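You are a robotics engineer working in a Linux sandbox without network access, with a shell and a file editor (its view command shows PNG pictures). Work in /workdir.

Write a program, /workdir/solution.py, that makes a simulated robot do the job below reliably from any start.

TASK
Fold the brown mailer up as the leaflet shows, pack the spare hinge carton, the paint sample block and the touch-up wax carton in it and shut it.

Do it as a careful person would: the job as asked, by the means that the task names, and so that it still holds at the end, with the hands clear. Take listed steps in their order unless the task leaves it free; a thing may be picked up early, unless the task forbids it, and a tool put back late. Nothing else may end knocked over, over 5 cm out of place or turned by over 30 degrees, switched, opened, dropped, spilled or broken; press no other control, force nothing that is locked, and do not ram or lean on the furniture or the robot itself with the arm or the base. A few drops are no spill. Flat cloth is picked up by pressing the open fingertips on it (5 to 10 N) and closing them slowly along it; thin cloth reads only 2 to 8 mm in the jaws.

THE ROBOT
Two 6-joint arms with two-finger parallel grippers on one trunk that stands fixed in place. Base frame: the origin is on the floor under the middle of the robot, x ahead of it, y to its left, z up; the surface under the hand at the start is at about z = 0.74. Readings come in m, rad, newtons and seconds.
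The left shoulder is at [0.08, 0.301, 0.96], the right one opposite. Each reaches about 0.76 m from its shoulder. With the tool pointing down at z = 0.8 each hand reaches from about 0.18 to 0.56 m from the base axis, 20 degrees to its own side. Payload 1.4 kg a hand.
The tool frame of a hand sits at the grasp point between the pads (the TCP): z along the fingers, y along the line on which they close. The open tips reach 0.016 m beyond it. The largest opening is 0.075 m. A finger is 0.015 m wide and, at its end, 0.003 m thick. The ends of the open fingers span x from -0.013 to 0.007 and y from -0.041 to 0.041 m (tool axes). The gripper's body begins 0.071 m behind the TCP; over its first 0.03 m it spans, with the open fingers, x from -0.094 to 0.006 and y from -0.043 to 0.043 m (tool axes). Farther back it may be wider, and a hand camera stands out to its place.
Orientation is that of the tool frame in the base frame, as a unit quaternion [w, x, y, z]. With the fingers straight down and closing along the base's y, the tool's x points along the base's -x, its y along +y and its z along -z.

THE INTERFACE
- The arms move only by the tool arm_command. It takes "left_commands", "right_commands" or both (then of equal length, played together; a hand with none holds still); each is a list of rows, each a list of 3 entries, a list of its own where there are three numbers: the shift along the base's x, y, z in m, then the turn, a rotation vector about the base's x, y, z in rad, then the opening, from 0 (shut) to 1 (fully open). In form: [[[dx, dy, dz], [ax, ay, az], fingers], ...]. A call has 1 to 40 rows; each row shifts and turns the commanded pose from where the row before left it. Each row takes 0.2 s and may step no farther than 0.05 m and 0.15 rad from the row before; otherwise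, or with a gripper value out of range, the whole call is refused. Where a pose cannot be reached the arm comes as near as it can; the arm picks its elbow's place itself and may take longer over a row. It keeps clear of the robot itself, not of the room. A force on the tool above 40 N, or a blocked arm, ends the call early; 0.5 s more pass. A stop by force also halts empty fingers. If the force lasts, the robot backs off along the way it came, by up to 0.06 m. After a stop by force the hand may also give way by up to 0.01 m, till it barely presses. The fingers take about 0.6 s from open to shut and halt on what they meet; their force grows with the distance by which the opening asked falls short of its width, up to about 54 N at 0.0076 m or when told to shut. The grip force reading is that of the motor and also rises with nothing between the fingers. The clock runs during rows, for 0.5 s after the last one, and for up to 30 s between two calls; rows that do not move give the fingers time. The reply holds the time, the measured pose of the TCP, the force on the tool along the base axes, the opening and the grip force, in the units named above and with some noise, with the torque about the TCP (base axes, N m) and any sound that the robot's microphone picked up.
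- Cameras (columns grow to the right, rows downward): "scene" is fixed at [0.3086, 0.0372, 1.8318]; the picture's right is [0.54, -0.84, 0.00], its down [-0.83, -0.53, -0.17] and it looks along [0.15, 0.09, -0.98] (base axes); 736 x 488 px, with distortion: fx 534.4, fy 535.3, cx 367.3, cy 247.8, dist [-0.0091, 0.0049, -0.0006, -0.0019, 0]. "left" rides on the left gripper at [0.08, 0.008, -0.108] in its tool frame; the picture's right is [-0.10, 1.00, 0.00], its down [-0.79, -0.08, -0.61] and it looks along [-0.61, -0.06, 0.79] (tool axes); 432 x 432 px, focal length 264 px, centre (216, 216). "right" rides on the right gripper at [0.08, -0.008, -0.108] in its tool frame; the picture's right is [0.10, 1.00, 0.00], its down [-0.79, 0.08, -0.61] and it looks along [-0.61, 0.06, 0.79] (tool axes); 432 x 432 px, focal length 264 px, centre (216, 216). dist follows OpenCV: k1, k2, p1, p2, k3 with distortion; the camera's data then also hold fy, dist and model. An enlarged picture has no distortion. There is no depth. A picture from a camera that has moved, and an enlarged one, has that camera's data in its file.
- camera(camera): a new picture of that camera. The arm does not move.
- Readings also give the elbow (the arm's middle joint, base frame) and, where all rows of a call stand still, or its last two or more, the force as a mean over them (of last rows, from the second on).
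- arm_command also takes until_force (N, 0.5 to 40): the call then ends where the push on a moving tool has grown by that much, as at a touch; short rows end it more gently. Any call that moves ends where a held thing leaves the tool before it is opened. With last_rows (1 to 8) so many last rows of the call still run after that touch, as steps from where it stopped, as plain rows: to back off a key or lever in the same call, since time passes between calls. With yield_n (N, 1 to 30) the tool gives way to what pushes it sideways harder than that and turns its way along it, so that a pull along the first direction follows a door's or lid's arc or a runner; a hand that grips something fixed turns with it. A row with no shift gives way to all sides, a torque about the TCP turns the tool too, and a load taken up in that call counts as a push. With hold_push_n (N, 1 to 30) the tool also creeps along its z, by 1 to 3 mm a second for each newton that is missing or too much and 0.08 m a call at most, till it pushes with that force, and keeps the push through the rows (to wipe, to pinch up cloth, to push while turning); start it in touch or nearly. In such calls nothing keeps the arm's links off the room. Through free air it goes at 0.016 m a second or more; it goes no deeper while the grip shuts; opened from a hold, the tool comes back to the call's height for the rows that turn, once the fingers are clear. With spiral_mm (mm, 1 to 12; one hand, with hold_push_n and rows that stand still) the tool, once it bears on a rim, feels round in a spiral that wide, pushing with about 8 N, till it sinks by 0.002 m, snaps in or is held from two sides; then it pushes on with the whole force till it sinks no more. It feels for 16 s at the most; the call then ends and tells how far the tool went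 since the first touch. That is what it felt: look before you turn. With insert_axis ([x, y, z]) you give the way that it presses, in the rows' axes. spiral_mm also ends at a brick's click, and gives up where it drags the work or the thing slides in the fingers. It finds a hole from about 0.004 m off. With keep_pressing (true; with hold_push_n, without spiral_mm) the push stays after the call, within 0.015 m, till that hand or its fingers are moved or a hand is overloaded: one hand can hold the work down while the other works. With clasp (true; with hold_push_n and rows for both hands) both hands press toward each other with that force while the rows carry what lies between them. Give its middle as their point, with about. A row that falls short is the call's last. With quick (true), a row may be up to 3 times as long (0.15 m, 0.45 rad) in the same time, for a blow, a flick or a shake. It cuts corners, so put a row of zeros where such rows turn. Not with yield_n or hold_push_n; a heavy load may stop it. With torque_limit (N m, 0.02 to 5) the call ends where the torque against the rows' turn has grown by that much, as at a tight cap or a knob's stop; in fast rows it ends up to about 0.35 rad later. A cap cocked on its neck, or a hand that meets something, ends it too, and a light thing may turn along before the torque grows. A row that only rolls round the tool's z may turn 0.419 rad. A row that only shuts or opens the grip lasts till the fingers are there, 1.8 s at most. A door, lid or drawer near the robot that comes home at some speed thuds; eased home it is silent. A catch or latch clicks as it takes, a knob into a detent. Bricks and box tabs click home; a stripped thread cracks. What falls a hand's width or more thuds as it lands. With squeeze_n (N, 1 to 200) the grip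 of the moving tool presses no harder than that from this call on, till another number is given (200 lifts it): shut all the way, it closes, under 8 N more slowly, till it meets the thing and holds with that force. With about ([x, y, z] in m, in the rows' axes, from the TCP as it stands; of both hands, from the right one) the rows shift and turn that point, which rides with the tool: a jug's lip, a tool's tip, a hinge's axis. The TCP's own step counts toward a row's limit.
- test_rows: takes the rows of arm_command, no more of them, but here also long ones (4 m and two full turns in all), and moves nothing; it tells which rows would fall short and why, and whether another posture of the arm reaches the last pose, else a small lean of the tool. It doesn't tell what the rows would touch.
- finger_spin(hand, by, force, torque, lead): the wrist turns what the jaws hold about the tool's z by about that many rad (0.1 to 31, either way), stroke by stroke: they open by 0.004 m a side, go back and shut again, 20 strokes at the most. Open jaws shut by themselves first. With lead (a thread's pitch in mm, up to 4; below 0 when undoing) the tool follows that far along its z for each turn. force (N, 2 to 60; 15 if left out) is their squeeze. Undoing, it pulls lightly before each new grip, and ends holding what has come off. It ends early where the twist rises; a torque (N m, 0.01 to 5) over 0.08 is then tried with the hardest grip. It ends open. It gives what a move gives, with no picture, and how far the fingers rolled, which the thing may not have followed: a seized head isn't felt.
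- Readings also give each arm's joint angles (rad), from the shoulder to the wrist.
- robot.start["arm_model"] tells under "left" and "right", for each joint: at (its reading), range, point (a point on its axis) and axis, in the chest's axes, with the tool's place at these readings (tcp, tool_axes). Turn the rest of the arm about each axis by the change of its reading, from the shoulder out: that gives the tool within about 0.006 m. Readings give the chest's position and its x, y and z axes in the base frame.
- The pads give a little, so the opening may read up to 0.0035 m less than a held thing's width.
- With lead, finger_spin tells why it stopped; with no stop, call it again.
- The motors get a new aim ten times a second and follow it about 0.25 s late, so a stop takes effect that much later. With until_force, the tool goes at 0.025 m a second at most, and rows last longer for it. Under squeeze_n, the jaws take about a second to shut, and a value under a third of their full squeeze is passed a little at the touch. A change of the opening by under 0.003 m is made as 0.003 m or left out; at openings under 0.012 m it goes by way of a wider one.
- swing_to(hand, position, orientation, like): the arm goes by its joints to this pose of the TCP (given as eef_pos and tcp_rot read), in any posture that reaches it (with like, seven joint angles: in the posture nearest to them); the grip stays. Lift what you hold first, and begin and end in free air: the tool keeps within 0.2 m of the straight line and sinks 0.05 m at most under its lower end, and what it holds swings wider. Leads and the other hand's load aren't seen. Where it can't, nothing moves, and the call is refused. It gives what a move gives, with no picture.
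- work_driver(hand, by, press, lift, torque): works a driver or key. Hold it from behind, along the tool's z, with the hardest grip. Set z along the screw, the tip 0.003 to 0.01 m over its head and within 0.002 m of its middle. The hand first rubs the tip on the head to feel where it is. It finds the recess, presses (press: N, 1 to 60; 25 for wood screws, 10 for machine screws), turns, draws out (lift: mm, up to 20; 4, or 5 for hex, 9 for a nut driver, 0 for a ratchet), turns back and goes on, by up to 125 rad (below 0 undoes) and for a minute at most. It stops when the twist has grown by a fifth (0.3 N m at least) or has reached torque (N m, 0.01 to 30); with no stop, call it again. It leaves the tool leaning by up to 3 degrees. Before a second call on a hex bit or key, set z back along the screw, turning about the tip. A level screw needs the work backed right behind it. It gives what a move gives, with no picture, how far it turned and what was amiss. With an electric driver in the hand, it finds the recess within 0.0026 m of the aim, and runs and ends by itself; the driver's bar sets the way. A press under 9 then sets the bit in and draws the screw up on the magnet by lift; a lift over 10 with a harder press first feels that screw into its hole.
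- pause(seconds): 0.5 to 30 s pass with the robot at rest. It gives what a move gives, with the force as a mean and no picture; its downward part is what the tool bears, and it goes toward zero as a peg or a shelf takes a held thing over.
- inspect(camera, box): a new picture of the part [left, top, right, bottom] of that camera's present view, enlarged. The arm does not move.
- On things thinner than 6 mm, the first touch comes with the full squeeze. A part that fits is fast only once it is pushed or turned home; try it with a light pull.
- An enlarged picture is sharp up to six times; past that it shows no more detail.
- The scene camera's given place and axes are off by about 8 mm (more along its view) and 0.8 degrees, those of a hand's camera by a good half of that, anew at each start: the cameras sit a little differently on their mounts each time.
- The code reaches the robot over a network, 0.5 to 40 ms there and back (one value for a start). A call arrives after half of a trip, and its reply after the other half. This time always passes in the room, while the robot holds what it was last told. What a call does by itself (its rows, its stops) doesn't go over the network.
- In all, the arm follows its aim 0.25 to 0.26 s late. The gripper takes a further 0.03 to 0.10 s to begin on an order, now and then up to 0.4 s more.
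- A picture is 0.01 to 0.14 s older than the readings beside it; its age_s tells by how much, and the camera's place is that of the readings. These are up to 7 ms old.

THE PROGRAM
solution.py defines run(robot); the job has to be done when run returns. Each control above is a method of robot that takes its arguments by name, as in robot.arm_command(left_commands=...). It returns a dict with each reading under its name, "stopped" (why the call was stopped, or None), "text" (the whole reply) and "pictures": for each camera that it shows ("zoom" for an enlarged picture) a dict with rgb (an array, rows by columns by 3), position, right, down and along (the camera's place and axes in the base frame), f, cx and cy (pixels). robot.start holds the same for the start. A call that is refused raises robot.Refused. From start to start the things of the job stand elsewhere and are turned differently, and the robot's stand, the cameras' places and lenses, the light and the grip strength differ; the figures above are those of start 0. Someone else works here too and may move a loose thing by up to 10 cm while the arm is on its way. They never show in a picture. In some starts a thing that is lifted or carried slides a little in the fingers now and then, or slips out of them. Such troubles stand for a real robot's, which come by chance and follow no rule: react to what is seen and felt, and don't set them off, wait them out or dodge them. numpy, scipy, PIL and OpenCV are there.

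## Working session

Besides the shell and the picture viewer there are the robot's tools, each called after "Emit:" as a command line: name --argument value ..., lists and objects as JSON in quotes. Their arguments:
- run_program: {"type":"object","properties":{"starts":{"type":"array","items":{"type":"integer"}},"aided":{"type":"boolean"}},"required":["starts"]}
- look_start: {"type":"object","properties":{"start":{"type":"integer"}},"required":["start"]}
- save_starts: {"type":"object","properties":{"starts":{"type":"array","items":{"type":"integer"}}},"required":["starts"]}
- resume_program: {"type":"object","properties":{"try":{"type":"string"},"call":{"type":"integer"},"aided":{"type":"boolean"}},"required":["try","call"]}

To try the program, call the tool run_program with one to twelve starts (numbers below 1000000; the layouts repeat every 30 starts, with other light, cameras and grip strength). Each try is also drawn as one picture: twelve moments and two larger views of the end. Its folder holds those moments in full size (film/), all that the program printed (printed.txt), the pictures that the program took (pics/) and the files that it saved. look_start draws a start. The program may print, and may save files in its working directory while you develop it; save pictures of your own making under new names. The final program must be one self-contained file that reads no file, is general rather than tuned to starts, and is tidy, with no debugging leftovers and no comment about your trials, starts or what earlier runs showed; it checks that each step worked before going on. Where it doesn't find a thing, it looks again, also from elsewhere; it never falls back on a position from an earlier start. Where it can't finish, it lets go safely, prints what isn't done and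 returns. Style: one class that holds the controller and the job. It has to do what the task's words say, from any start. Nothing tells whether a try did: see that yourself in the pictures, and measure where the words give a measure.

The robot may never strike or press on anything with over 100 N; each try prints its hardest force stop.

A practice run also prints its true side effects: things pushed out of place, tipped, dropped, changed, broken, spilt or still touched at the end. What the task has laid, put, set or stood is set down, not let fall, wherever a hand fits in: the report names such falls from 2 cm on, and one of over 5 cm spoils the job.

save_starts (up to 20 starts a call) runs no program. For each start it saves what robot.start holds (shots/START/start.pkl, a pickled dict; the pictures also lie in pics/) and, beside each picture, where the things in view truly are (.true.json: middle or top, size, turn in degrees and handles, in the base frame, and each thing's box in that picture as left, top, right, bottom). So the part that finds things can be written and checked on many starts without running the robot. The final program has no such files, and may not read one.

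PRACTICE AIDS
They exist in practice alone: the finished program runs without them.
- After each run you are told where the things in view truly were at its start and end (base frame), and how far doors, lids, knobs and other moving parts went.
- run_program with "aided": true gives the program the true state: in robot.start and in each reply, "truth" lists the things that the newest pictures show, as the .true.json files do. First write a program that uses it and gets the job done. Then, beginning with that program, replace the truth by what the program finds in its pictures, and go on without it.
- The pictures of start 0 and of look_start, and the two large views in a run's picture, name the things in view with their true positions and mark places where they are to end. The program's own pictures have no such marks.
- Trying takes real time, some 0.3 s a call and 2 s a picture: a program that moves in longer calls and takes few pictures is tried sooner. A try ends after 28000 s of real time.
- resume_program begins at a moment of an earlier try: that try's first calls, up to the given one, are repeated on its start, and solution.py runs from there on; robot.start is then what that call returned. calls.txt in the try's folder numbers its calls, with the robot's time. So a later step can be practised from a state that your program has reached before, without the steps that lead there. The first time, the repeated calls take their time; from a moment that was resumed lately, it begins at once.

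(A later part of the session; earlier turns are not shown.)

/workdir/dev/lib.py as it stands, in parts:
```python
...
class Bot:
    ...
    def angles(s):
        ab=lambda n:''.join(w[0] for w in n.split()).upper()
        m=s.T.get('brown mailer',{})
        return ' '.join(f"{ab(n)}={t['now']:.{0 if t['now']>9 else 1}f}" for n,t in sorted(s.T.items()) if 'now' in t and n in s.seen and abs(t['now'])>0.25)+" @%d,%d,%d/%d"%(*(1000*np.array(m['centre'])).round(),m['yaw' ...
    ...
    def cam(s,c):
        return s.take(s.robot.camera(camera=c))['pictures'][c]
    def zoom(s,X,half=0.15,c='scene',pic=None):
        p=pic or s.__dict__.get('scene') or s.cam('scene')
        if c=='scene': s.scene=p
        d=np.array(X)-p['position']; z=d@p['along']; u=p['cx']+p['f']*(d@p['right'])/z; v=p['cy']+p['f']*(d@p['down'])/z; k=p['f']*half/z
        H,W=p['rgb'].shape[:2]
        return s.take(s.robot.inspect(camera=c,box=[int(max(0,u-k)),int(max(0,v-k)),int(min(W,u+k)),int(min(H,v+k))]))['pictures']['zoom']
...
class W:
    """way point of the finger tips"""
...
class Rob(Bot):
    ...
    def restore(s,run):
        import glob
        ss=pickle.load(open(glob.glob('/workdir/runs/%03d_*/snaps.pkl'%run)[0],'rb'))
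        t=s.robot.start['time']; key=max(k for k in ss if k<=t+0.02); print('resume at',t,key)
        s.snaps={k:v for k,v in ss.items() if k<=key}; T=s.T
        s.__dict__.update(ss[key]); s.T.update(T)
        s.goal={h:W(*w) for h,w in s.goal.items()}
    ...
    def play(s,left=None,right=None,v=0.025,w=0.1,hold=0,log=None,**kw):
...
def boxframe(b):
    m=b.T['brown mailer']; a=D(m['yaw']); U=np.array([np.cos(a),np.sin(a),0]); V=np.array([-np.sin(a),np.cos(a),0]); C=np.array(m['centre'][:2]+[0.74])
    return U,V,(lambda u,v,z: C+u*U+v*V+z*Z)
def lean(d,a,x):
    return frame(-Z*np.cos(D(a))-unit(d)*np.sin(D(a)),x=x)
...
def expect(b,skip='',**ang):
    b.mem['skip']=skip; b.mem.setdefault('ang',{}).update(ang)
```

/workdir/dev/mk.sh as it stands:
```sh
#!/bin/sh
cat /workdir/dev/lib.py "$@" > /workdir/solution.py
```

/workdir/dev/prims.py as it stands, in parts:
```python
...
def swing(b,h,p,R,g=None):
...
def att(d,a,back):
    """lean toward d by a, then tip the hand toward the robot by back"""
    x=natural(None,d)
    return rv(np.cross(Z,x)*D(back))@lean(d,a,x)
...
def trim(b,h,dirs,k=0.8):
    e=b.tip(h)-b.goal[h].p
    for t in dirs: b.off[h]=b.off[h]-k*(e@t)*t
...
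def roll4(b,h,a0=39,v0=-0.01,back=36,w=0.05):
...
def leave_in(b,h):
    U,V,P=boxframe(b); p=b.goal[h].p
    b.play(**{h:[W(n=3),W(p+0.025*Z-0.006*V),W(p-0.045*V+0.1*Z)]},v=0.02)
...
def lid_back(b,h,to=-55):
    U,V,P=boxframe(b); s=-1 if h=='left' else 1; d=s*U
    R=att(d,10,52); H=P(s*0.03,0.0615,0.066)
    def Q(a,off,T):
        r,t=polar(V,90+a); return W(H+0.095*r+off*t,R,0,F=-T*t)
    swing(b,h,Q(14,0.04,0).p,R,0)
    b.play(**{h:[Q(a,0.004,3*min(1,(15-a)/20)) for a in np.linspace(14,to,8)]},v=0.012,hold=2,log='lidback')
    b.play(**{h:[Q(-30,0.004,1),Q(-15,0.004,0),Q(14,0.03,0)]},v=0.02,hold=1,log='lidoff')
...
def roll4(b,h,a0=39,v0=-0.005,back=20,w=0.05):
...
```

Emit:
resume_program --try "051_start16" --call 108 --aided true

```text
start 16: the program ran to its end; ended at 360 s after 24 calls; force stops 0; side effects: spares right inner is still touched; spares left front ear is still touched; picture: runs/057_start16/film.png
truly, at the start (base frame, m): brown mailer middle [0.429, -0.071, 0.741], turned 0.0 degrees; spare hinge carton middle [0.408, 0.501, 0.75], turned -63.0 degrees; brown mailer inside top [0.429, -0.067, 0.743], turned 0.0 degrees; paint sample block middle [0.252, 0.528, 0.748], turned -93.0 degrees; touch-up wax carton middle [0.399, -0.301, 0.749], turned 15.0 degrees; brown mailer left wall top middle [0.257, -0.071, 0.741], turned to 0.0 degrees (shut 90.0, open 0.0); brown mailer left outer wall middle [0.293, -0.071, 0.741], turned to 0.0 degrees (shut 90.0, open 0.0); brown mailer left inner wall middle [0.222, -0.071, 0.741], turned to 0.0 degrees (shut 90.0, open 0.0); brown mailer left back ear middle [0.301, 0.021, 0.741], turned to 0.0 degrees (shut 90.0, open 0.0); brown mailer left front ear middle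 [0.302, -0.164, 0.741], turned to -0.0 degrees (shut 90.0, open 0.0); brown mailer back wall middle [0.429, 0.023, 0.741], turned to -0.0 degrees (shut 90.0, open 0.0); brown mailer left lid wing middle [0.312, 0.116, 0.741], turned to 0.0 degrees (shut 90.0, open 0.0); brown mailer front wall middle [0.429, -0.165, 0.741], turned to 0.0 degrees (shut 90.0, open 0.0); brown mailer lid middle [0.429, 0.115, 0.741], turned to -0.0 degrees (shut 90.0, open 0.0); brown mailer right outer wall middle [0.565, -0.071, 0.741], turned to 0.0 degrees (shut 90.0, open 0.0); brown mailer right back ear middle [0.556, 0.022, 0.741], turned to 0.0 degrees (shut 90.0, open 0.0)
truly, at the end (base frame, m): brown mailer middle [0.427, 0.004, 0.742], turned -88.0 degrees; spare hinge carton middle [0.408, 0.501, 0.75], turned -63.0 degrees; brown mailer inside top [0.431, 0.004, 0.743], turned -88.0 degrees; paint sample block middle [0.252, 0.528, 0.748], turned -93.0 degrees; touch-up wax carton middle [0.322, -0.439, 0.749], turned 9.0 degrees; brown mailer right outer wall middle [0.43, -0.099, 0.774], turned to 89.3 degrees (shut 90.0, open 0.0); brown mailer right front ear middle [0.396, -0.096, 0.772], turned to 90.1 degrees (shut 90.0, open 0.0); brown mailer right inner wall middle [0.429, -0.082, 0.781], turned to 107.7 degrees (shut 90.0, open 0.0); brown mailer right wall top middle [0.429, -0.097, 0.809], turned to 50.6 degrees (shut 90.0, open 0.0); brown mailer left front ear middle [0.39, 0.108, 0.772], turned to 79.1 degrees (shut 90.0, open 0.0); brown mailer left back ear middle [0.465, 0.114, 0.776], turned to 71.0 degrees (shut 90.0, open 0.0); brown mailer left outer wall middle [0.423, 0.14, 0.742], turned to 0.1 degrees (shut 90.0, open 0.0); brown mailer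 left wall top middle [0.422, 0.176, 0.742], turned to 0.0 degrees (shut 90.0, open 0.0); brown mailer front wall middle [0.366, 0.003, 0.774], turned to 91.4 degrees (shut 90.0, open 0.0); brown mailer left lid wing middle [0.525, 0.123, 0.859], turned to 1.3 degrees (shut 90.0, open 0.0); brown mailer left inner wall middle [0.421, 0.211, 0.742], turned to -0.0 degrees (shut 90.0, open 0.0)
truly, parts that move: brown mailer left wall top turns from 90 (shut) to 0 (open) degrees: 0 at the start, 0 to 0 on the way, 0 at the end; brown mailer left outer wall turns from 90 (shut) to 0 (open) degrees: 0 at the start, 0 to 0.8 on the way, 0.1 at the end; brown mailer left inner wall turns from 90 (shut) to 0 (open) degrees: 0 at the start, 0 to 0 on the way, -0 at the end; brown mailer left back ear turns from 90 (shut) to 0 (open) degrees: 0 at the start, 0 to 73.6 on the way, 71 at the end; brown mailer left front ear turns from 90 (shut) to 0 (open) degrees: -0 at the start, -0 to 82.1 on the way, 79.1 at the end; brown mailer back wall turns from 90 (shut) to 0 (open) degrees: -0 at the start, -0 to 79.5 on the way, 79.5 at the end; brown mailer left lid wing turns from 90 (shut) to 0 (open) degrees: 0 at the start, 0 to 1.3 on the way, 1.3 at the end; brown mailer front wall turns from 90 (shut) to 0 (open) degrees: 0 at the start, 0 to 92.2 on the way, 91.4 at the end
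resume at 311.5 311.5
onears[321.4] l: e[-11   1  -8] F[-1  1 10] FW=77 LBE=72 LFE=82 LLW=1.3 LOW=0.6 RBE=84 RFE=87 RIW=1.4 ROW=39 RWT=1.4 @427,4,741/-88
closed[324.4] l: e[-10   2 -11] F[ 1  1 20] FW=92 LBE=72 LFE=80 LLW=1.3 RFE=88 RIW=1.4 ROW=39 RWT=1.3 @427,5,742/-88
lidback[334.0] r: e[-1  1  3] F[-6 -3  3] BW=78 FW=92 LBE=72 LFE=80 LLW=1.3 L=-44.5 TF=0.9 @427,4,741/-88
lidoff[336.6] r: e[-2  0 -3] F[3 2 0] FW=92 LBE=72 LFE=80 LLW=1.3 L=-20.8 RBE=84 RFE=88 @427,4,742/-88
wall90[345.2] r: e[-5  5 -3] F[ 4 -2 -1] LBE=71 LFE=79 LLW=1.3 RBE=88 RFE=89 RIW=3.8 ROW=85 RWT=4.6 @427,4,742/-88
over[347.7] r: e[-9  7 -3] F[3 1 2] FW=92 LBE=71 LFE=79 LLW=1.3 RBE=93 RFE=90 RIW=14 ROW=89 RWT=62 @427,4,741/-88
down[350.7] r: e[-3 12  3] F[-3 -4  6] FW=91 LBE=71 LFE=79 LLW=1.3 RBE=95 RFE=96 RIW=61 ROW=90 RWT=61 @427,4,741/-88
down2[352.8] r: e[-5 13 -1] F[-2 -2  5] BW=80 FW=91 LBE=71 LFE=79 RBE=93 RFE=99 RIW=90 ROW=91 RWT=55 @427,4,741/-88
pinch[355.7] r: e[-4 13  0] F[2 4 1] w17.9 FW=91 LBE=71 LFE=79 LLW=1.3 RBE=90 RFE=90 RIW=114 ROW=90 RWT=54 @427,4,741/-88
press[357.7] r: e[-7  9 -3] F[4 4 9] w9.9 FW=91 LBE=71 LFE=79 LLW=1.3 RBE=90 RFE=90 RIW=122 ROW=90 RWT=57 @427,4,741/-88
free[360.2] r: e[-4  8  0] F[ 0  2 -2] FW=91 LBE=71 LFE=79 LLW=1.3 RBE=89 RFE=90 RIW=108 ROW=89 RWT=51 @427,4,742/-88
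FW=91 LBE=71 LFE=79 LLW=1.3 RFE=90 RIW=108 ROW=89 RWT=51 @427,4,742/-88
```

```bash
cd /workdir; ls runs/057_start16/pics runs/057_start16/film | head -80; cat dev/mont.py; cat dev/geo.py
```

```text
runs/057_start16/film:
00_308s.png
01_308s.png
02_326s.png
03_326s.png
04_326s.png
05_345s.png
06_345s.png
07_360s.png
08_360s.png
09_360s.png
10_360s.png
11_360s.png

runs/057_start16/pics:
158_left.json
158_left.png
161_left.json
161_left.png
175_right.json
175_right.png
178_right.json
178_right.png
179_scene.json
179_scene.png
180_zoom.json
180_zoom.png
import sys,glob
from PIL import Image,ImageDraw
# mont.py run pattern [cols] [width] [first] [last]
run=sorted(glob.glob('/workdir/runs/%03d_*'%int(sys.argv[1].split('_')[0])+(sys.argv[1].split('_')[1] if '_' in sys.argv[1] else '')))[0]
pats=sys.argv[2].split(',')
fs=sorted(f for p in pats for f in glob.glob(f'{run}/pics/*{p}*.png') if not f.split('/')[-1].startswith('000'))
cols=int(sys.argv[3]) if len(sys.argv)>3 else 3
w=int(sys.argv[4]) if len(sys.argv)>4 else 480
if len(sys.argv)>5: fs=fs[int(sys.argv[5]):int(sys.argv[6]) if len(sys.argv)>6 else None]
ims=[Image.open(f).convert('RGB') for f in fs]
ims=[im.crop(((im.width-im.height)//2,0,(im.width+im.height)//2,im.height)) if 'zoom' in f else im for im,f in zip(ims,fs)]
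ims=[im.resize((w,w*im.height//im.width),Image.LANCZOS) for im in ims]
h=max(im.height for im in ims)
W=Image.new('RGB',(w*cols,h*((len(ims)+cols-1)//cols)))
for i,(im,f) in enumerate(zip(ims,fs)):
    im=im.point(lambda v:min(255,int(255*(v/200)**0.85)))
    ImageDraw.Draw(im).text((3,3),f.split('/')[-1][:-4],fill=(255,255,0)); W.paste(im,((i%cols)*w,(i//cols)*h))
W.save('/tmp/a.png'); print(len(fs),W.size)
"""card panels and hand shapes for offline clearance checks"""
import numpy as np
from scipy.spatial.transform import Rotation as Rot
from scipy.spatial import cKDTree
def _p(name,parent,hinge,out,pts): return name,(parent,np.array(hinge)/1e3,np.array(out,float),np.array(pts)/1e3)
PAN=dict([_p('B',None,(0,0),(0,1),[(-103,-61.5),(103,-61.5),(103,61.5),(-103,61.5)]),
 _p('FW','B',(0,-61.5),(0,-1),[(-100,-61.5),(100,-61.5),(100,-126),(-100,-126)]),
 _p('BW','B',(0,61.5),(0,1),[(-100,61.5),(100,61.5),(100,126.3),(-100,126.3)]),
 _p('L','BW',(0,126.3),(0,1),[(-92,126.3),(92,126.3),(92,246.1),(-92,246.1)]),
 _p('TF','L',(0,246.1),(0,1),[(-87,246.1),(87,246.1),(87,285),(82,298),(69,303),(-69,303),(-82,298),(-87,285)])])
for n,s in(('L',-1),('R',1)):
    m=lambda pts,t=1:[(s*a,t*b) for a,b in pts]
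    ear=[(100,124.5),(132,122.5),(157,109),(157,68),(154,64.8),(100,64.5)]
    PAN.update([_p(n+'FE','FW',(s*100,0),(s,0),m(ear,-1)),_p(n+'BE','BW',(s*100,0),(s,0),m(ear)),
     _p(n+'LW','L',(s*92,0),(s,0),m([(92,238),(147,219),(147,178),(136,158),(122,142),(107,131),(92,128)])),
     _p(n+'OW','B',(s*103.2,0),(s,0),m([(103.2,-62.8),(168.2,-62.8),(168.2,62.8),(103.2,62.8)])),
     _p(n+'WT',n+'OW',(s*168.2,0),(s,0),m([(168.2,-59.5),(175.2,-59.5),(175.2,59.5),(168.2,59.5)])),
     _p(n+'IW',n+'WT',(s*175.2,0),(s,0),m([(175.2,-59.5),(237.7,-56.5),(237.7,56.5),(175.2,59.5)]))])
def frames(ang):
    F={}
    for n,(par,h,o,pts) in PAN.items():
        if par is None: F[n]=(np.eye(3),np.array([0,0,0.0015])); continue
        R0,t0=F[par]; ax=np.cross([*o,0],[0,0,1]); Q=Rot.from_rotvec(ax*np.radians(ang.get(n,0))).as_matrix(); h=np.array([*h,0])
        F[n]=(R0@Q,t0+R0@(h-Q@h))
    return F
def dist(n,F,X):
    R,t=F[n]; Y=(X-t)@R; P=PAN[n][3]; a=P; b=np.roll(P,-1,0); e=b-a
    d=Y[:,None,:2]-a; k=np.clip((d*e).sum(-1)/(e*e).sum(-1),0,1); de=np.linalg.norm(d-k[...,None]*e,axis=-1).min(1)
    cr=e[:,0]*d[...,1]-e[:,1]*d[...,0]; ins=(cr>=0).all(1)|(cr<=0).all(1)
    return np.hypot(np.where(ins,0,de),Y[:,2])-0.0015
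def cyl(a,b,r,st=0.007):
    a,b=np.array(a,float),np.array(b,float); L=np.linalg.norm(b-a); z=(b-a)/L; x=np.cross(z,[0.3,0.5,0.8]); x/=np.linalg.norm(x); y=np.cross(z,x)
    th=np.linspace(0,2*np.pi,max(4,int(2*np.pi*r/st)),endpoint=False)
    return (a+np.linspace(0,L,int(L/st)+2)[:,None,None]*z+r*(np.cos(th)[:,None]*x+np.sin(th)[:,None]*y)).reshape(-1,3)
def hand(w):
    H={'tip':[],'fing':[],'plate':[]}
    for t in np.arange(0,0.0871,0.003):
        x0=max(-0.094,-0.007-max(0,t-0.005)*1.05); th=min(0.024,0.003+0.268*t)
        for sg in(-1,1):
            for x,k in((0.006,'fing'),(x0,'plate'),((x0+0.006)/2,'fing')):
                for y in(w/2,w/2+th): H['tip' if t<0.01 else k].append((x,sg*y,0.016-t))
    Y=max(0.045,w/2+0.024)
    g=np.array([(x,y,z) for x in np.linspace(-0.094,0.006,15) for y in np.linspace(-Y,Y,15) for z in np.linspace(-0.101,-0.071,5)])
    H['body']=g[(np.abs(g[:,0]+0.044)>0.049)|(np.abs(g[:,1])>Y-1e-6)|(g[:,2]>-0.072)]
    H['motor']=cyl((-0.044,0,-0.1),(-0.044,0,-0.2),0.029)
    H['cam']=np.r_[cyl((0.074,0,-0.12),(0.102,0,-0.12),0.016),cyl((-0.015,0,-0.12),(0.074,0,-0.12),0.005)]
    return {k:np.array(v) for k,v in H.items()}
_H={}
def cloud(A,q,g):
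    p,R,P,Ax=A.fk(q); w=round(g*0.075,3)
    if w not in _H: _H[w]=hand(w)
    C={k:p+v@R.T for k,v in _H[w].items()}
    C['wrist']=np.r_[cyl(P[4],P[4]+0.053*Ax[4],0.03),cyl(P[3]-0.035*Ax[3],P[3]+0.035*Ax[3],0.031),cyl(P[4]+0.02*Ax[4],P[3],0.025)]
    C['arm']=cyl(P[3],P[3]+0.6*(P[2]-P[3]),0.028,0.012)
    return C
```

View /workdir/runs/057_start16/film.png

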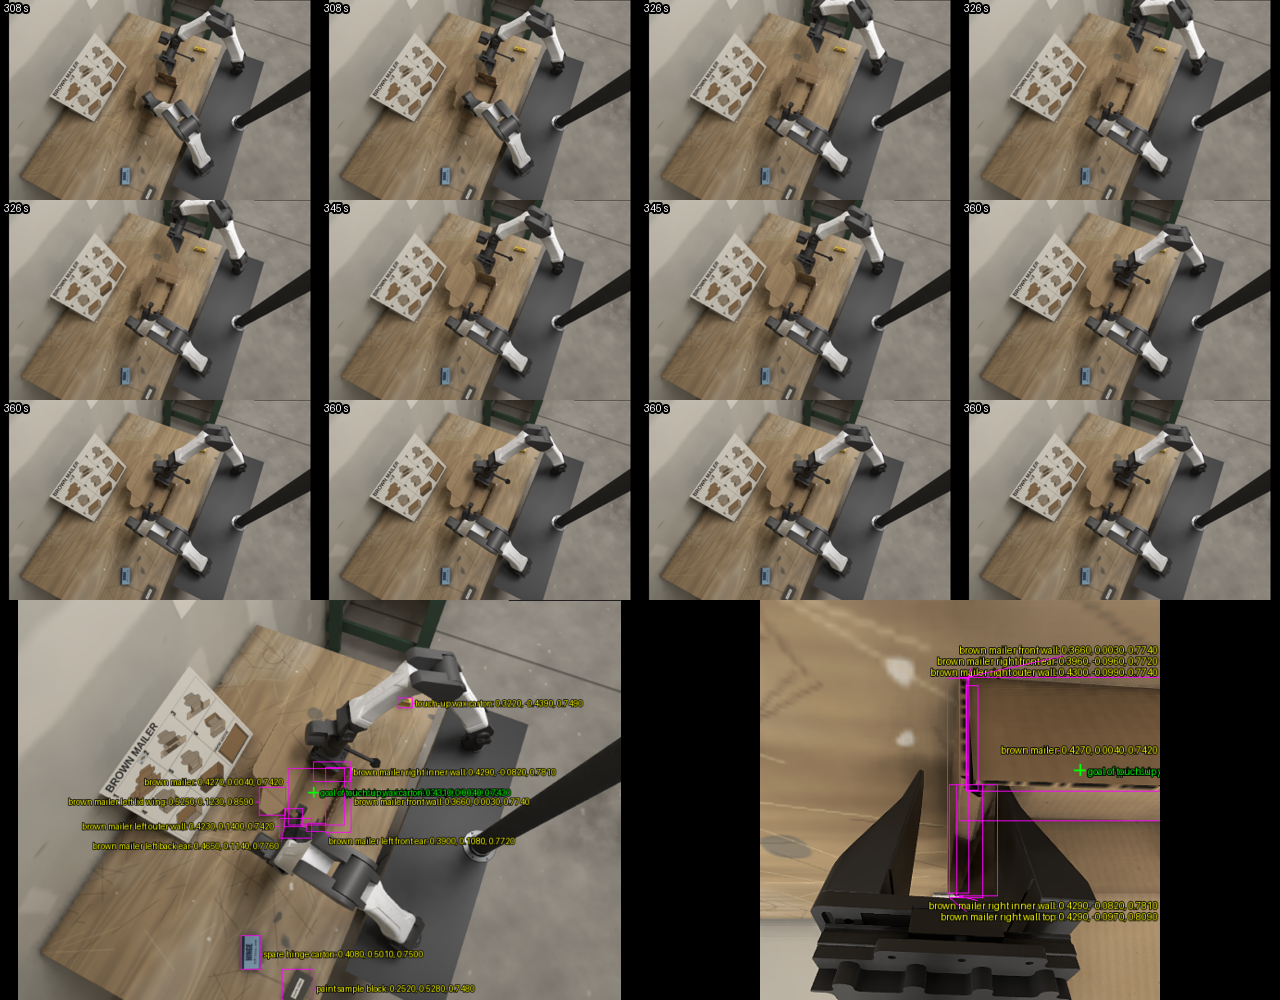

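```bash
cd /workdir; python3 dev/mont.py 57 left,right,zoom 3 560
```

```text
5 (1680, 1120)
```

View /tmp/a.png

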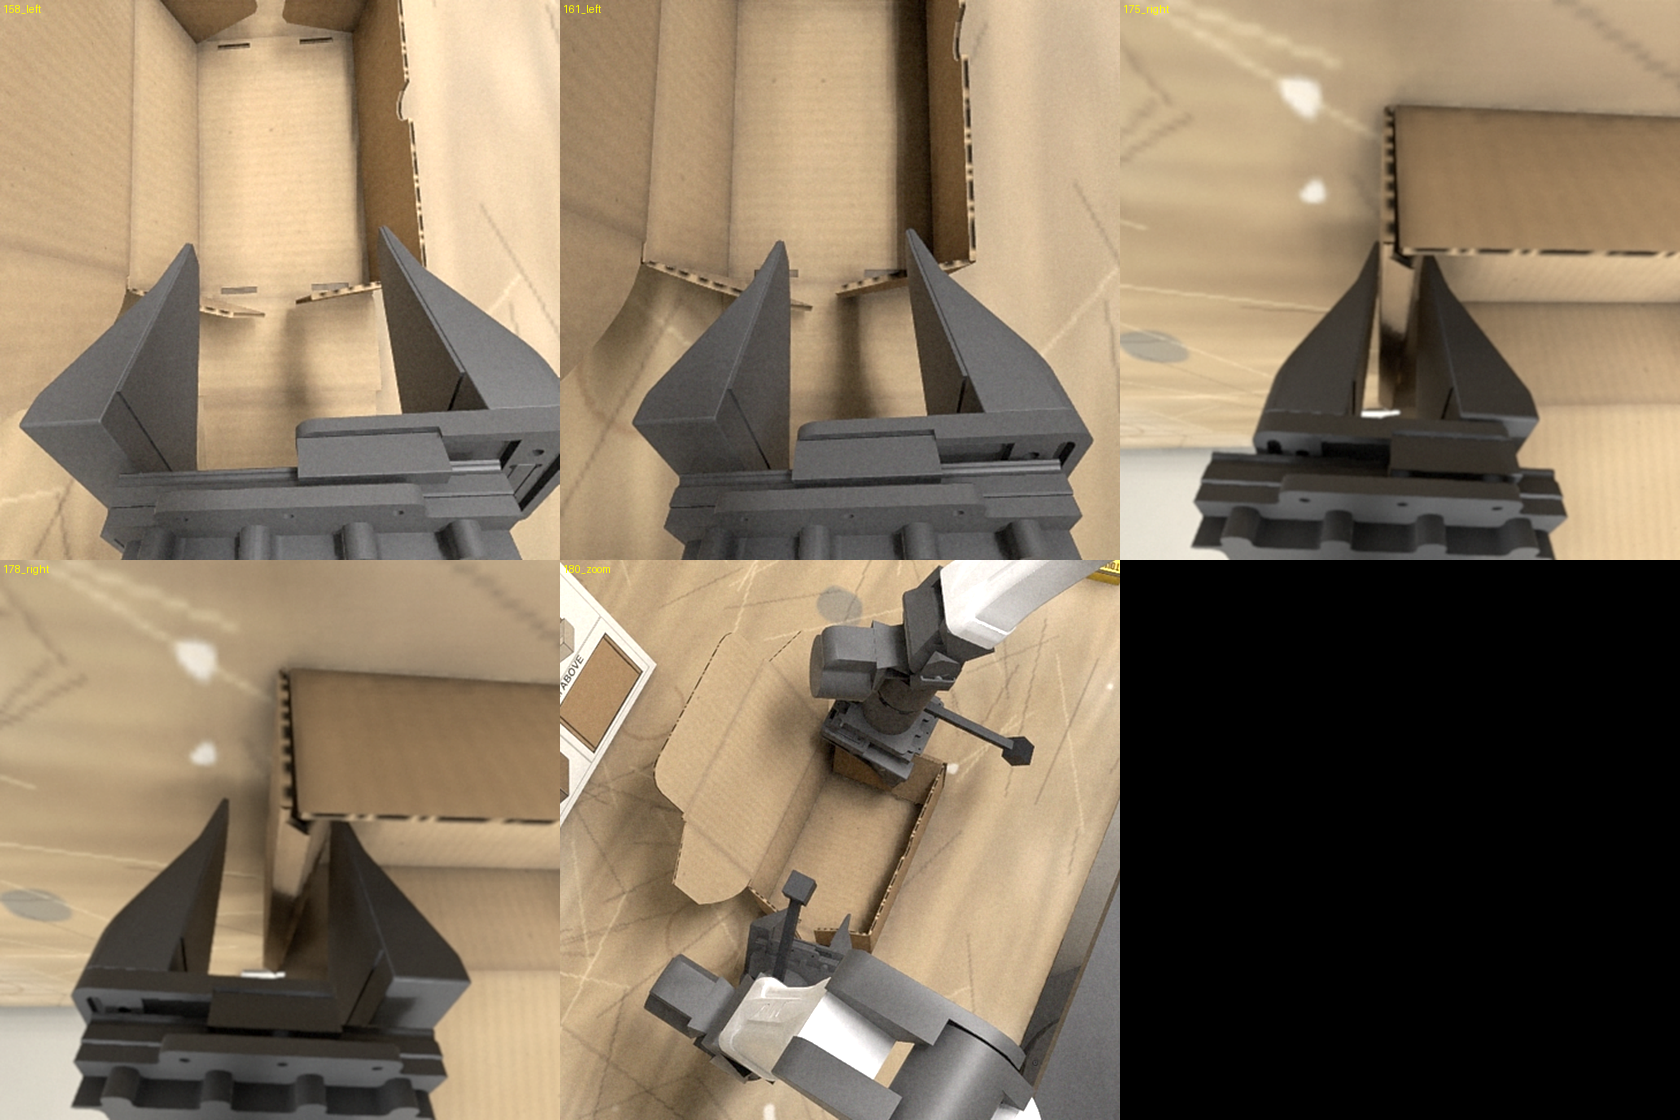

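```bash
cd /workdir; cat >> dev/prims.py <<'EOF'
def press_ears(b,h,g1,f=18,u=0.085):
    U,V,P=boxframe(b); s=-1 if h=='left' else 1; d=s*U
    b.play(**{h:[W(P(s*u,0,0.08),g=1,n=4)]},v=0.01,hold=1); trim(b,h,[U,V]); b.play(**{h:[W(P(s*u,0,0.072))]},v=0.005,hold=1,log='above')
    b.play(**{h:[W(P(s*u,0,0.066),F=-7*Z,n=4)]},v=0.008,hold=1,log='onears')
    b.play(**{h:[W(P(s*u,0,0.062),g=g,F=-9*Z,n=1) for g in np.linspace(0.95,g1,7)]+[W(F=-f*Z,n=3)]},v=0.008,hold=1,log='closed')
    b.cam(h)
def hold_ears(b,h,f=18):
    U,V,P=boxframe(b); s=-1 if h=='left' else 1; d=s*U
    R=lean(d,43,-d)
    swing(b,h,P(s*0.16,-0.03,0.13),R,1)
    b.play(**{h:[W(P(s*0.085,0,0.10))]},v=0.02)
    press_ears(b,h,0.55,f)
EOF
cat > dev/h8.py <<'EOF'
def main(robot):
    b=Rob(robot); b.restore(51); U,V,P=boxframe(b); L,R='left','right'
    leave_in(b,L); hold_ears(b,L); expect(b,'L',FW=90,BW=90)
    p=b.goal[R].p; b.play(right=[W(p+0.05*U),W(p+0.05*U+0.09*Z)])
    lid_back(b,R); expect(b,"ROW RWT RIW RFE RBE",L=-22)
    p=b.goal[L].p; b.play(left=[W(n=3),W(p+0.02*Z)],v=0.005,log='lift')
    press_ears(b,L,0.72)
    roll4(b,R)
    b.zoom(P(0,0.0,0),0.3); print(b.angles())
EOF
sh dev/mk.sh dev/prims.py dev/h8.py; python3 dev/dry.py 16 311.5 2>&1 | tail -20
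```

```text
29
lines;
IK~ leave_in:455 l.fing/B=6@1 l.body/LFE=0@1 of 10
IK~ above l.plate/LFE=2@2 l.plate/LBE=2@2 l.tip/LFE=5@2 of 2
IK~ onears l.tip/LFE=4@4 l.plate/LFE=0@2 l.plate/LBE=0@2 l.fing/LFE=5@4 l.fing/LBE=7@4 of 4
IK~ closed l.tip/LFE=4@1 l.fing/LFE=1@1 l.fing/LBE=3@1 l.plate/LFE=0@1 l.plate/LBE=0@1 of 10
IK~ swing:235 r.plate/RLW=0@8 r.body/TF=0@9 r.plate/TF=0@10 of 14
IK~ lidback r.plate/TF=0@3 r.fing/TF=0@6 r.body/TF=0@8 r.motor/TF=0@12 r.cam/TF=0@15 r.wrist/TF=4@18 of 18
IK~ lidoff r.body/TF=0@1 r.motor/TF=0@1 r.cam/TF=0@1 r.fing/TF=0@3 r.plate/TF=0@8 of 9
IK~ lift l.tip/LFE=4@1 l.fing/LFE=7@1 l.plate/LFE=0@1 l.plate/LBE=0@1 of 7
IK~ above l.tip/LFE=7@2 l.plate/LFE=6@2 l.plate/LBE=6@2 of 2
IK~ onears l.tip/LFE=2@4 l.tip/LBE=5@4 l.plate/LFE=0@4 l.plate/LBE=1@4 of 4
IK~ closed l.tip/LFE=2@1 l.tip/LBE=5@1 l.fing/LFE=5@1 l.fing/LBE=6@1 l.plate/LFE=0@1 l.plate/LBE=0@1 of 10
| last: ['free[369.8] ', ' @424,5,741/']
```

Emit:
resume_program --try "051_start16" --call 108 --aided true

```text
start 16: the program ran to its end; ended at 372 s after 31 calls; force stops 0; side effects: spares right inner is still touched; spares left front ear is still touched; spares left back ear is still touched; picture: runs/058_start16/film.png
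truly, at the start (base frame, m): brown mailer middle [0.429, -0.071, 0.741], turned 0.0 degrees; spare hinge carton middle [0.408, 0.501, 0.75], turned -63.0 degrees; brown mailer inside top [0.429, -0.067, 0.743], turned 0.0 degrees; paint sample block middle [0.252, 0.528, 0.748], turned -93.0 degrees; touch-up wax carton middle [0.399, -0.301, 0.749], turned 15.0 degrees; brown mailer left wall top middle [0.257, -0.071, 0.741], turned to 0.0 degrees (shut 90.0, open 0.0); brown mailer left outer wall middle [0.293, -0.071, 0.741], turned to 0.0 degrees (shut 90.0, open 0.0); brown mailer left inner wall middle [0.222, -0.071, 0.741], turned to 0.0 degrees (shut 90.0, open 0.0); brown mailer left back ear middle [0.301, 0.021, 0.741], turned to 0.0 degrees (shut 90.0, open 0.0); brown mailer left front ear middle [0.302, -0.164, 0.741], turned to -0.0 degrees (shut 90.0, open 0.0); brown mailer back wall middle [0.429, 0.023, 0.741], turned to -0.0 degrees (shut 90.0, open 0.0); brown mailer left lid wing middle [0.312, 0.116, 0.741], turned to 0.0 degrees (shut 90.0, open 0.0); brown mailer front wall middle [0.429, -0.165, 0.741], turned to 0.0 degrees (shut 90.0, open 0.0); brown mailer lid middle [0.429, 0.115, 0.741], turned to -0.0 degrees (shut 90.0, open 0.0); brown mailer right outer wall middle [0.565, -0.071, 0.741], turned to 0.0 degrees (shut 90.0, open 0.0); brown mailer right back ear middle [0.556, 0.022, 0.741], turned to 0.0 degrees (shut 90.0, open 0.0)
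truly, at the end (base frame, m): brown mailer middle [0.432, 0.0, 0.742], turned -86.0 degrees; spare hinge carton middle [0.408, 0.501, 0.75], turned -63.0 degrees; brown mailer inside top [0.436, 0.0, 0.743], turned -86.0 degrees; paint sample block middle [0.252, 0.528, 0.748], turned -93.0 degrees; touch-up wax carton middle [0.322, -0.439, 0.749], turned 9.0 degrees; brown mailer right front ear middle [0.406, -0.102, 0.772], turned to 89.6 degrees (shut 90.0, open 0.0); brown mailer right outer wall middle [0.439, -0.104, 0.774], turned to 89.0 degrees (shut 90.0, open 0.0); brown mailer right inner wall middle [0.438, -0.088, 0.779], turned to 100.0 degrees (shut 90.0, open 0.0); brown mailer right wall top middle [0.439, -0.101, 0.808], turned to 62.2 degrees (shut 90.0, open 0.0); brown mailer left front ear middle [0.39, 0.107, 0.772], turned to 69.6 degrees (shut 90.0, open 0.0); brown mailer left back ear middle [0.464, 0.115, 0.775], turned to 62.9 degrees (shut 90.0, open 0.0); brown mailer left outer wall middle [0.423, 0.136, 0.742], turned to 0.3 degrees (shut 90.0, open 0.0); brown mailer left wall top middle [0.421, 0.171, 0.742], turned to 0.0 degrees (shut 90.0, open 0.0); brown mailer left lid wing middle [0.517, 0.122, 0.861], turned to 1.3 degrees (shut 90.0, open 0.0); brown mailer front wall middle [0.372, -0.004, 0.774], turned to 91.3 degrees (shut 90.0, open 0.0); brown mailer left inner wall middle [0.418, 0.207, 0.742], turned to -0.0 degrees (shut 90.0, open 0.0)
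truly, parts that move: brown mailer left wall top turns from 90 (shut) to 0 (open) degrees: 0 at the start, 0 to 0 on the way, 0 at the end; brown mailer left outer wall turns from 90 (shut) to 0 (open) degrees: 0 at the start, 0 to 1.1 on the way, 0.3 at the end; brown mailer left inner wall turns from 90 (shut) to 0 (open) degrees: 0 at the start, 0 to 0 on the way, -0 at the end; brown mailer left back ear turns from 90 (shut) to 0 (open) degrees: 0 at the start, 0 to 73.6 on the way, 62.9 at the end; brown mailer left front ear turns from 90 (shut) to 0 (open) degrees: -0 at the start, -0 to 81.9 on the way, 69.6 at the end; brown mailer back wall turns from 90 (shut) to 0 (open) degrees: -0 at the start, -0 to 84 on the way, 84 at the end; brown mailer left lid wing turns from 90 (shut) to 0 (open) degrees: 0 at the start, 0 to 1.3 on the way, 1.3 at the end; brown mailer front wall turns from 90 (shut) to 0 (open) degrees: 0 at the start, 0 to 92.2 on the way, 91.3 at the end
resume at 311.5 311.5
above[321.9] l: e[-1 -1  0] F[-1  0  2] FW=77 LBE=74 LFE=82 LLW=1.3 LOW=0.8 RBE=84 RFE=87 RIW=1.4 ROW=39 RWT=1.4 @424,5,741/-88
onears[323.5] l: e[-6  3 -6] F[-1  2 12] LBE=72 LFE=82 LLW=1.3 LOW=0.8 RBE=84 RFE=87 RIW=1.4 ROW=39 RWT=1.4 @424,5,741/-88
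closed[326.9] l: e[ -7   6 -12] F[ 0  1 19] LBE=71 LFE=80 LLW=1.3 LOW=0.8 RBE=84 RFE=87 RIW=1.4 ROW=38 RWT=1.3 @424,5,742/-88
lidback[336.5] r: e[0 4 7] F[-5 -2  3] BW=83 FW=92 LBE=66 LFE=71 LLW=1.3 LOW=0.6 L=-45.5 @431,1,741/-85
lidoff[339.0] r: e[-4  1 -2] F[3 3 0] FW=92 LBE=65 LFE=70 LLW=1.3 LOW=1.1 L=-21.3 RBE=84 RFE=88 @431,1,744/-85 t1
lift[341.0] l: e[ 3  5 -3] F[ 0  0 -2] BW=76 FW=84 LBE=64 LFE=69 LLW=1.3 LOW=0.8 L=-21.1 RBE=84 RFE=88 @431,1,741/-85
above[343.6] l: e[-2  3 -4] F[1 1 1] BW=76 FW=84 LBE=64 LFE=69 LLW=1.3 LOW=0.8 L=-21.1 RBE=84 RFE=88 @431,1,741/-85
onears[345.1] l: e[-8  4 -8] F[-4  3 12] BW=80 FW=84 LBE=64 LFE=69 LLW=1.3 LOW=0.6 L=-21.1 RBE=84 RFE=88 @432,0,742/-86
closed[347.9] l: e[ -9   4 -11] F[ 0  3 20] BW=84 FW=92 LBE=64 LFE=70 LLW=1.3 L=-20.3 RBE=84 RFE=88 @433,0,741/-86
wall90[356.8] r: e[-5  6 -4] F[ 4 -1 -1] LBE=64 LFE=70 LLW=1.3 RBE=89 RFE=89 RIW=3.6 ROW=86 RWT=4.3 @433,0,742/-86
over[359.4] r: e[-9  5 -3] F[4 0 2] FW=92 LBE=64 LFE=70 LLW=1.3 LOW=0.3 RBE=90 RFE=90 RIW=13 ROW=90 RWT=58 @433,0,741/-86
down[362.8] r: e[-6 11  0] F[-3 -3  5] FW=91 LBE=63 LFE=70 LLW=1.3 LOW=0.3 RBE=90 RFE=90 RIW=57 ROW=90 RWT=68 @433,0,741/-86
down2[364.9] r: e[-10  11  -7] F[-3 -2  3] FW=91 LBE=63 LFE=70 LLW=1.3 LOW=0.3 RBE=90 RFE=90 RIW=81 ROW=90 RWT=69 @433,0,741/-86
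pinch[367.9] r: e[-10   8  -7] F[2 5 0] w9.2 FW=91 LBE=63 LFE=70 LLW=1.3 LOW=0.3 RBE=90 RFE=90 RIW=111 ROW=90 RWT=69 @432,0,741/-86
press[369.8] r: e[-13   8 -10] F[4 6 9] w9.0 FW=91 LBE=63 LFE=70 LLW=1.3 LOW=0.3 RBE=90 RFE=90 RIW=111 ROW=90 RWT=69 @432,0,741/-86
free[372.4] r: e[-7  5 -4] F[ 2  2 -2] FW=91 LBE=63 LFE=70 LLW=1.3 LOW=0.3 RBE=89 RFE=90 RIW=100 ROW=89 RWT=62 @432,0,742/-86
FW=91 LBE=63 LFE=70 LLW=1.3 LOW=0.3 RFE=90 RIW=100 ROW=89 RWT=62 @432,0,742/-86
```

```bash
cd /workdir
cat >> dev/prims.py <<'EOF'
def clamp_ears(b,h,back=32,v0=0.006,f=12):
    U,V,P=boxframe(b); s=-1 if h=='left' else 1; d=s*U
    R=att(d,0,back)
    swing(b,h,P(s*0.108,-0.03,0.11),R,0.7)
    b.play(**{h:[W(P(s*0.108,v0,0.05)),W(P(s*0.108,v0,0.024))]},v=0.012,hold=1,log='astride')
    b.cam(h)
    for k in range(2):
        b.play(**{h:[W(P(s*0.102,v0,0.024),g=0,n=6)]},hold=3,squeeze_n=6,log='pinch')
        b.play(**{h:[W(F=-6*Z,n=2),W(P(s*0.102,v0,0.003),F=-11*Z),W(F=-(11+f)*Z,n=3)]},v=0.004,hold=2,log='slid')
        b.cam(h)
        if k==0:
            b.play(**{h:[W(F=-8*Z,n=2)]}); b.play(**{h:[W(g=0.25,F=-8*Z,n=3)]}); b.play(**{h:[W(n=2),W(P(s*0.102,v0,0.024))]},v=0.01,hold=1,log='up')
    b.play(**{h:[W(F=-(5+f)*Z,g=0,n=4)]},squeeze_n=25,log='tight')
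EOF
cat > dev/h9.py <<'EOF'
def main(robot):
    b=Rob(robot); b.restore(51); U,V,P=boxframe(b); L,R='left','right'
    p=b.goal[R].p; b.play(right=[W(p+0.05*U),W(p+0.05*U+0.09*Z)])
    leave_in(b,L); clamp_ears(b,L); expect(b,'L',FW=90,BW=90)
    lid_back(b,R); expect(b,"ROW RWT RIW RFE RBE",L=-22)
    roll4(b,R)
    b.zoom(P(0,0.0,0),0.3); print(b.angles())
EOF
sh dev/mk.sh dev/prims.py dev/h9.py; python3 dev/dry.py 16 311.5 2>&1 | tail -20
```

```text
30
lines;
IK~ leave_in:455 l.fing/B=6@1 l.body/LFE=0@1 of 10
IK~ pinch l.tip/LFE=4@5 l.tip/LBE=5@1 l.fing/LFE=0@1 l.plate/LBE=5@1 of 6
IK~ slid l.tip/LFE=3@4 l.fing/LFE=0@6 l.plate/LBE=1@8 l.tip/LOW=0@8 l.fing/LOW=7@8 l.body/LFE=5@8 of 11
IK~ clamp_ears:527 l.tip/LOW=0@1 l.fing/LFE=1@1 l.fing/LOW=7@1 l.plate/LBE=1@1 l.body/LFE=5@1 of 2
IK~ clamp_ears:527 l.tip/LBE=5@1 l.tip/LOW=0@1 l.fing/LFE=2@1 l.fing/LOW=7@1 l.plate/LBE=1@1 l.body/LFE=5@1 of 3
IK~ up l.tip/LBE=0@5 l.tip/LOW=0@1 l.fing/LFE=2@4 l.fing/LOW=7@1 l.plate/LBE=0@3 l.body/LFE=5@1 l.tip/LFE=4@4 of 5
IK~ pinch l.tip/LFE=4@1 l.fing/LFE=2@1 of 6
IK~ slid l.tip/LFE=3@4 l.fing/LFE=0@6 l.plate/LBE=1@8 l.tip/LOW=0@8 l.fing/LOW=7@8 l.body/LFE=5@8 of 11
IK~ tight l.tip/LOW=0@1 l.fing/LFE=1@1 l.fing/LOW=7@1 l.plate/LBE=1@1 l.body/LFE=5@1 of 4
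IK~ swing:235 r.plate/RLW=0@8 r.body/TF=0@9 r.plate/TF=0@10 of 14
IK~ lidback r.plate/TF=0@3 r.fing/TF=0@6 r.body/TF=0@8 r.motor/TF=0@12 r.cam/TF=0@15 r.wrist/TF=4@18 of 18
IK~ lidoff r.body/TF=0@1 r.motor/TF=0@1 r.cam/TF=0@1 r.fing/TF=0@3 r.plate/TF=0@8 of 9
| last: ['free[368.7] ', ' @424,5,741/']
```

Emit:
resume_program --try "051_start16" --call 108 --aided true

```text
start 16: the program ran to its end; ended at 371 s after 31 calls; force stops 0; side effects: spares is still touched; spares left front ear is still touched; spares right inner is still touched; picture: runs/059_start16/film.png
truly, at the start (base frame, m): brown mailer middle [0.429, -0.071, 0.741], turned 0.0 degrees; spare hinge carton middle [0.408, 0.501, 0.75], turned -63.0 degrees; brown mailer inside top [0.429, -0.067, 0.743], turned 0.0 degrees; paint sample block middle [0.252, 0.528, 0.748], turned -93.0 degrees; touch-up wax carton middle [0.399, -0.301, 0.749], turned 15.0 degrees; brown mailer left wall top middle [0.257, -0.071, 0.741], turned to 0.0 degrees (shut 90.0, open 0.0); brown mailer left outer wall middle [0.293, -0.071, 0.741], turned to 0.0 degrees (shut 90.0, open 0.0); brown mailer left inner wall middle [0.222, -0.071, 0.741], turned to 0.0 degrees (shut 90.0, open 0.0); brown mailer left back ear middle [0.301, 0.021, 0.741], turned to 0.0 degrees (shut 90.0, open 0.0); brown mailer left front ear middle [0.302, -0.164, 0.741], turned to -0.0 degrees (shut 90.0, open 0.0); brown mailer back wall middle [0.429, 0.023, 0.741], turned to -0.0 degrees (shut 90.0, open 0.0); brown mailer left lid wing middle [0.312, 0.116, 0.741], turned to 0.0 degrees (shut 90.0, open 0.0); brown mailer front wall middle [0.429, -0.165, 0.741], turned to 0.0 degrees (shut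 90.0, open 0.0); brown mailer lid middle [0.429, 0.115, 0.741], turned to -0.0 degrees (shut 90.0, open 0.0); brown mailer right outer wall middle [0.565, -0.071, 0.741], turned to 0.0 degrees (shut 90.0, open 0.0); brown mailer right back ear middle [0.556, 0.022, 0.741], turned to 0.0 degrees (shut 90.0, open 0.0)
truly, at the end (base frame, m): brown mailer middle [0.396, 0.01, 0.741], turned -95.0 degrees; spare hinge carton middle [0.408, 0.501, 0.75], turned -63.0 degrees; brown mailer inside top [0.4, 0.01, 0.743], turned -95.0 degrees; paint sample block middle [0.252, 0.528, 0.748], turned -93.0 degrees; brown mailer right wall top middle [0.387, -0.092, 0.81], turned to 14.4 degrees (shut 90.0, open 0.0); brown mailer right inner wall middle [0.39, -0.061, 0.801], turned to 96.5 degrees (shut 90.0, open 0.0); brown mailer left front ear middle [0.373, 0.113, 0.772], turned to 89.7 degrees (shut 90.0, open 0.0); brown mailer left outer wall middle [0.409, 0.146, 0.742], turned to 0.0 degrees (shut 90.0, open 0.0); brown mailer right outer wall middle [0.387, -0.093, 0.774], turned to 90.2 degrees (shut 90.0, open 0.0); brown mailer right front ear middle [0.355, -0.08, 0.772], turned to 103.0 degrees (shut 90.0, open 0.0); brown mailer left back ear middle [0.459, 0.115, 0.781], turned to 68.8 degrees (shut 90.0, open 0.0); brown mailer right back ear middle [0.439, -0.093, 0.782], turned to 91.2 degrees (shut 90.0, open 0.0); brown mailer left wall top middle [0.412, 0.181, 0.742], turned to 0.2 degrees (shut 90.0, open 0.0); brown mailer left inner wall middle [0.415, 0.216, 0.742], turned to 0.0 degrees (shut 90.0, open 0.0); brown mailer front wall middle [0.336, 0.016, 0.774], turned to 91.9 degrees (shut 90.0, open 0.0); brown mailer back wall middle [0.473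, 0.003, 0.771], turned to 62.7 degrees (shut 90.0, open 0.0)
truly, parts that move: brown mailer left wall top turns from 90 (shut) to 0 (open) degrees: 0 at the start, 0 to 0.2 on the way, 0.2 at the end; brown mailer left outer wall turns from 90 (shut) to 0 (open) degrees: 0 at the start, 0 to 0.8 on the way, 0 at the end; brown mailer left inner wall turns from 90 (shut) to 0 (open) degrees: 0 at the start, 0 to 0 on the way, 0 at the end; brown mailer left back ear turns from 90 (shut) to 0 (open) degrees: 0 at the start, 0 to 73.6 on the way, 68.8 at the end; brown mailer left front ear turns from 90 (shut) to 0 (open) degrees: -0 at the start, -0 to 92.9 on the way, 89.7 at the end; brown mailer back wall turns from 90 (shut) to 0 (open) degrees: -0 at the start, -0 to 69.8 on the way, 62.7 at the end; brown mailer left lid wing turns from 90 (shut) to 0 (open) degrees: 0 at the start, 0 to 1.3 on the way, 1.3 at the end; brown mailer front wall turns from 90 (shut) to 0 (open) degrees: 0 at the start, 0 to 92.2 on the way, 91.9 at the end
resume at 311.5 311.5
astride[319.6] l: e[-4  2  0] F[-1 -1  2] BW=70 FW=77 LBE=74 LFE=82 LLW=1.3 LOW=0.8 L=13 RIW=1.4 RWT=1.3 @424,5,741/-88
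pinch[322.0] l: e[ 0 -1  1] F[-2  2  1] w19.0 BW=70 FW=77 LBE=74 LFE=82 LLW=1.3 LOW=0.8 L=13 RIW=1.4 RWT=1.3 @424,5,741/-88
slid[325.1] l: e[-20  11  -6] F[-3  2 30] w2.6 BW=70 FW=86 LBE=73 LFE=83 LLW=1.3 RIW=1.2 RWT=1.1 @411,10,742/-92
up[329.1] l: e[ 0 -2  1] F[ 0  1 -3] w18.5 BW=70 FW=82 LBE=73 LFE=86 LLW=1.3 L=13 RIW=1.2 @412,9,741/-93
pinch[332.3] l: e[-1  0  1] F[ 0  0 -1] w1.7 BW=70 FW=81 LBE=73 LFE=93 LLW=1.3 L=13 RIW=1.2 @411,9,742/-94
slid[335.4] l: e[-16   6  -6] F[-2  1 29] BW=70 FW=92 LBE=69 LFE=89 LLW=1.3 LOW=0.4 L=13 RIW=1.2 @395,11,742/-95
tight[336.8] l: e[-10   4  -1] F[-3  0 25] BW=70 FW=92 LBE=69 LFE=89 LLW=1.3 LOW=0.4 L=13 RIW=1.2 @395,10,742/-95
lidback[344.6] r: e[ -6  -5 -11] F[-4 -2  1] BW=46 FW=92 LBE=69 LFE=89 LOW=0.3 L=11 RBE=83 TF=0.9 @395,10,742/-95
lidoff[347.2] r: e[-5 -2 -5] F[2 2 0] BW=60 FW=92 LBE=69 LFE=89 LOW=0.4 L=11 RBE=83 RFE=88 @396,10,742/-95
wall90[355.4] r: e[-3  4  0] F[-1 -2 -1] LBE=69 LFE=89 LOW=0.5 RBE=86 RFE=89 RIW=4.3 ROW=84 RWT=5.1 @396,10,742/-95 t1
over[357.9] r: e[-8  7 -1] F[ 0 -1  6] FW=92 LBE=69 LFE=89 RBE=96 RFE=90 RIW=30 ROW=90 RWT=44 @396,10,741/-95
down[360.9] r: e[-2 13 16] F[-5 -7 14] FW=92 LBE=69 LFE=89 RBE=93 RFE=94 RIW=81 ROW=90 RWT=23 @396,10,741/-95
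down2[363.0] r: e[-4 14 29] F[-5 -7 23] FW=92 LBE=69 LFE=89 RBE=93 RFE=106 RIW=92 ROW=91 RWT=18 @396,10,741/-95
pinch[366.4] r: e[-1 22 35] F[-3  1 20] w33.5 FW=92 LBE=69 LFE=89 RBE=92 RFE=105 RIW=101 ROW=91 RWT=11 @396,10,741/-95
press[368.4] r: e[-5 22 30] F[-3  0 27] w33.3 FW=92 LBE=69 LFE=90 RBE=92 RFE=103 RIW=102 ROW=91 RWT=10 @396,10,741/-95
free[370.9] r: e[ 1 21 33] F[-4  0 12] FW=92 LBE=69 LFE=90 RBE=91 RFE=103 RIW=97 ROW=90 RWT=14 @396,10,741/-95
BW=63 FW=92 LBE=69 LFE=90 RBE=91 RFE=103 RIW=96 ROW=90 RWT=14 @396,10,741/-95
```

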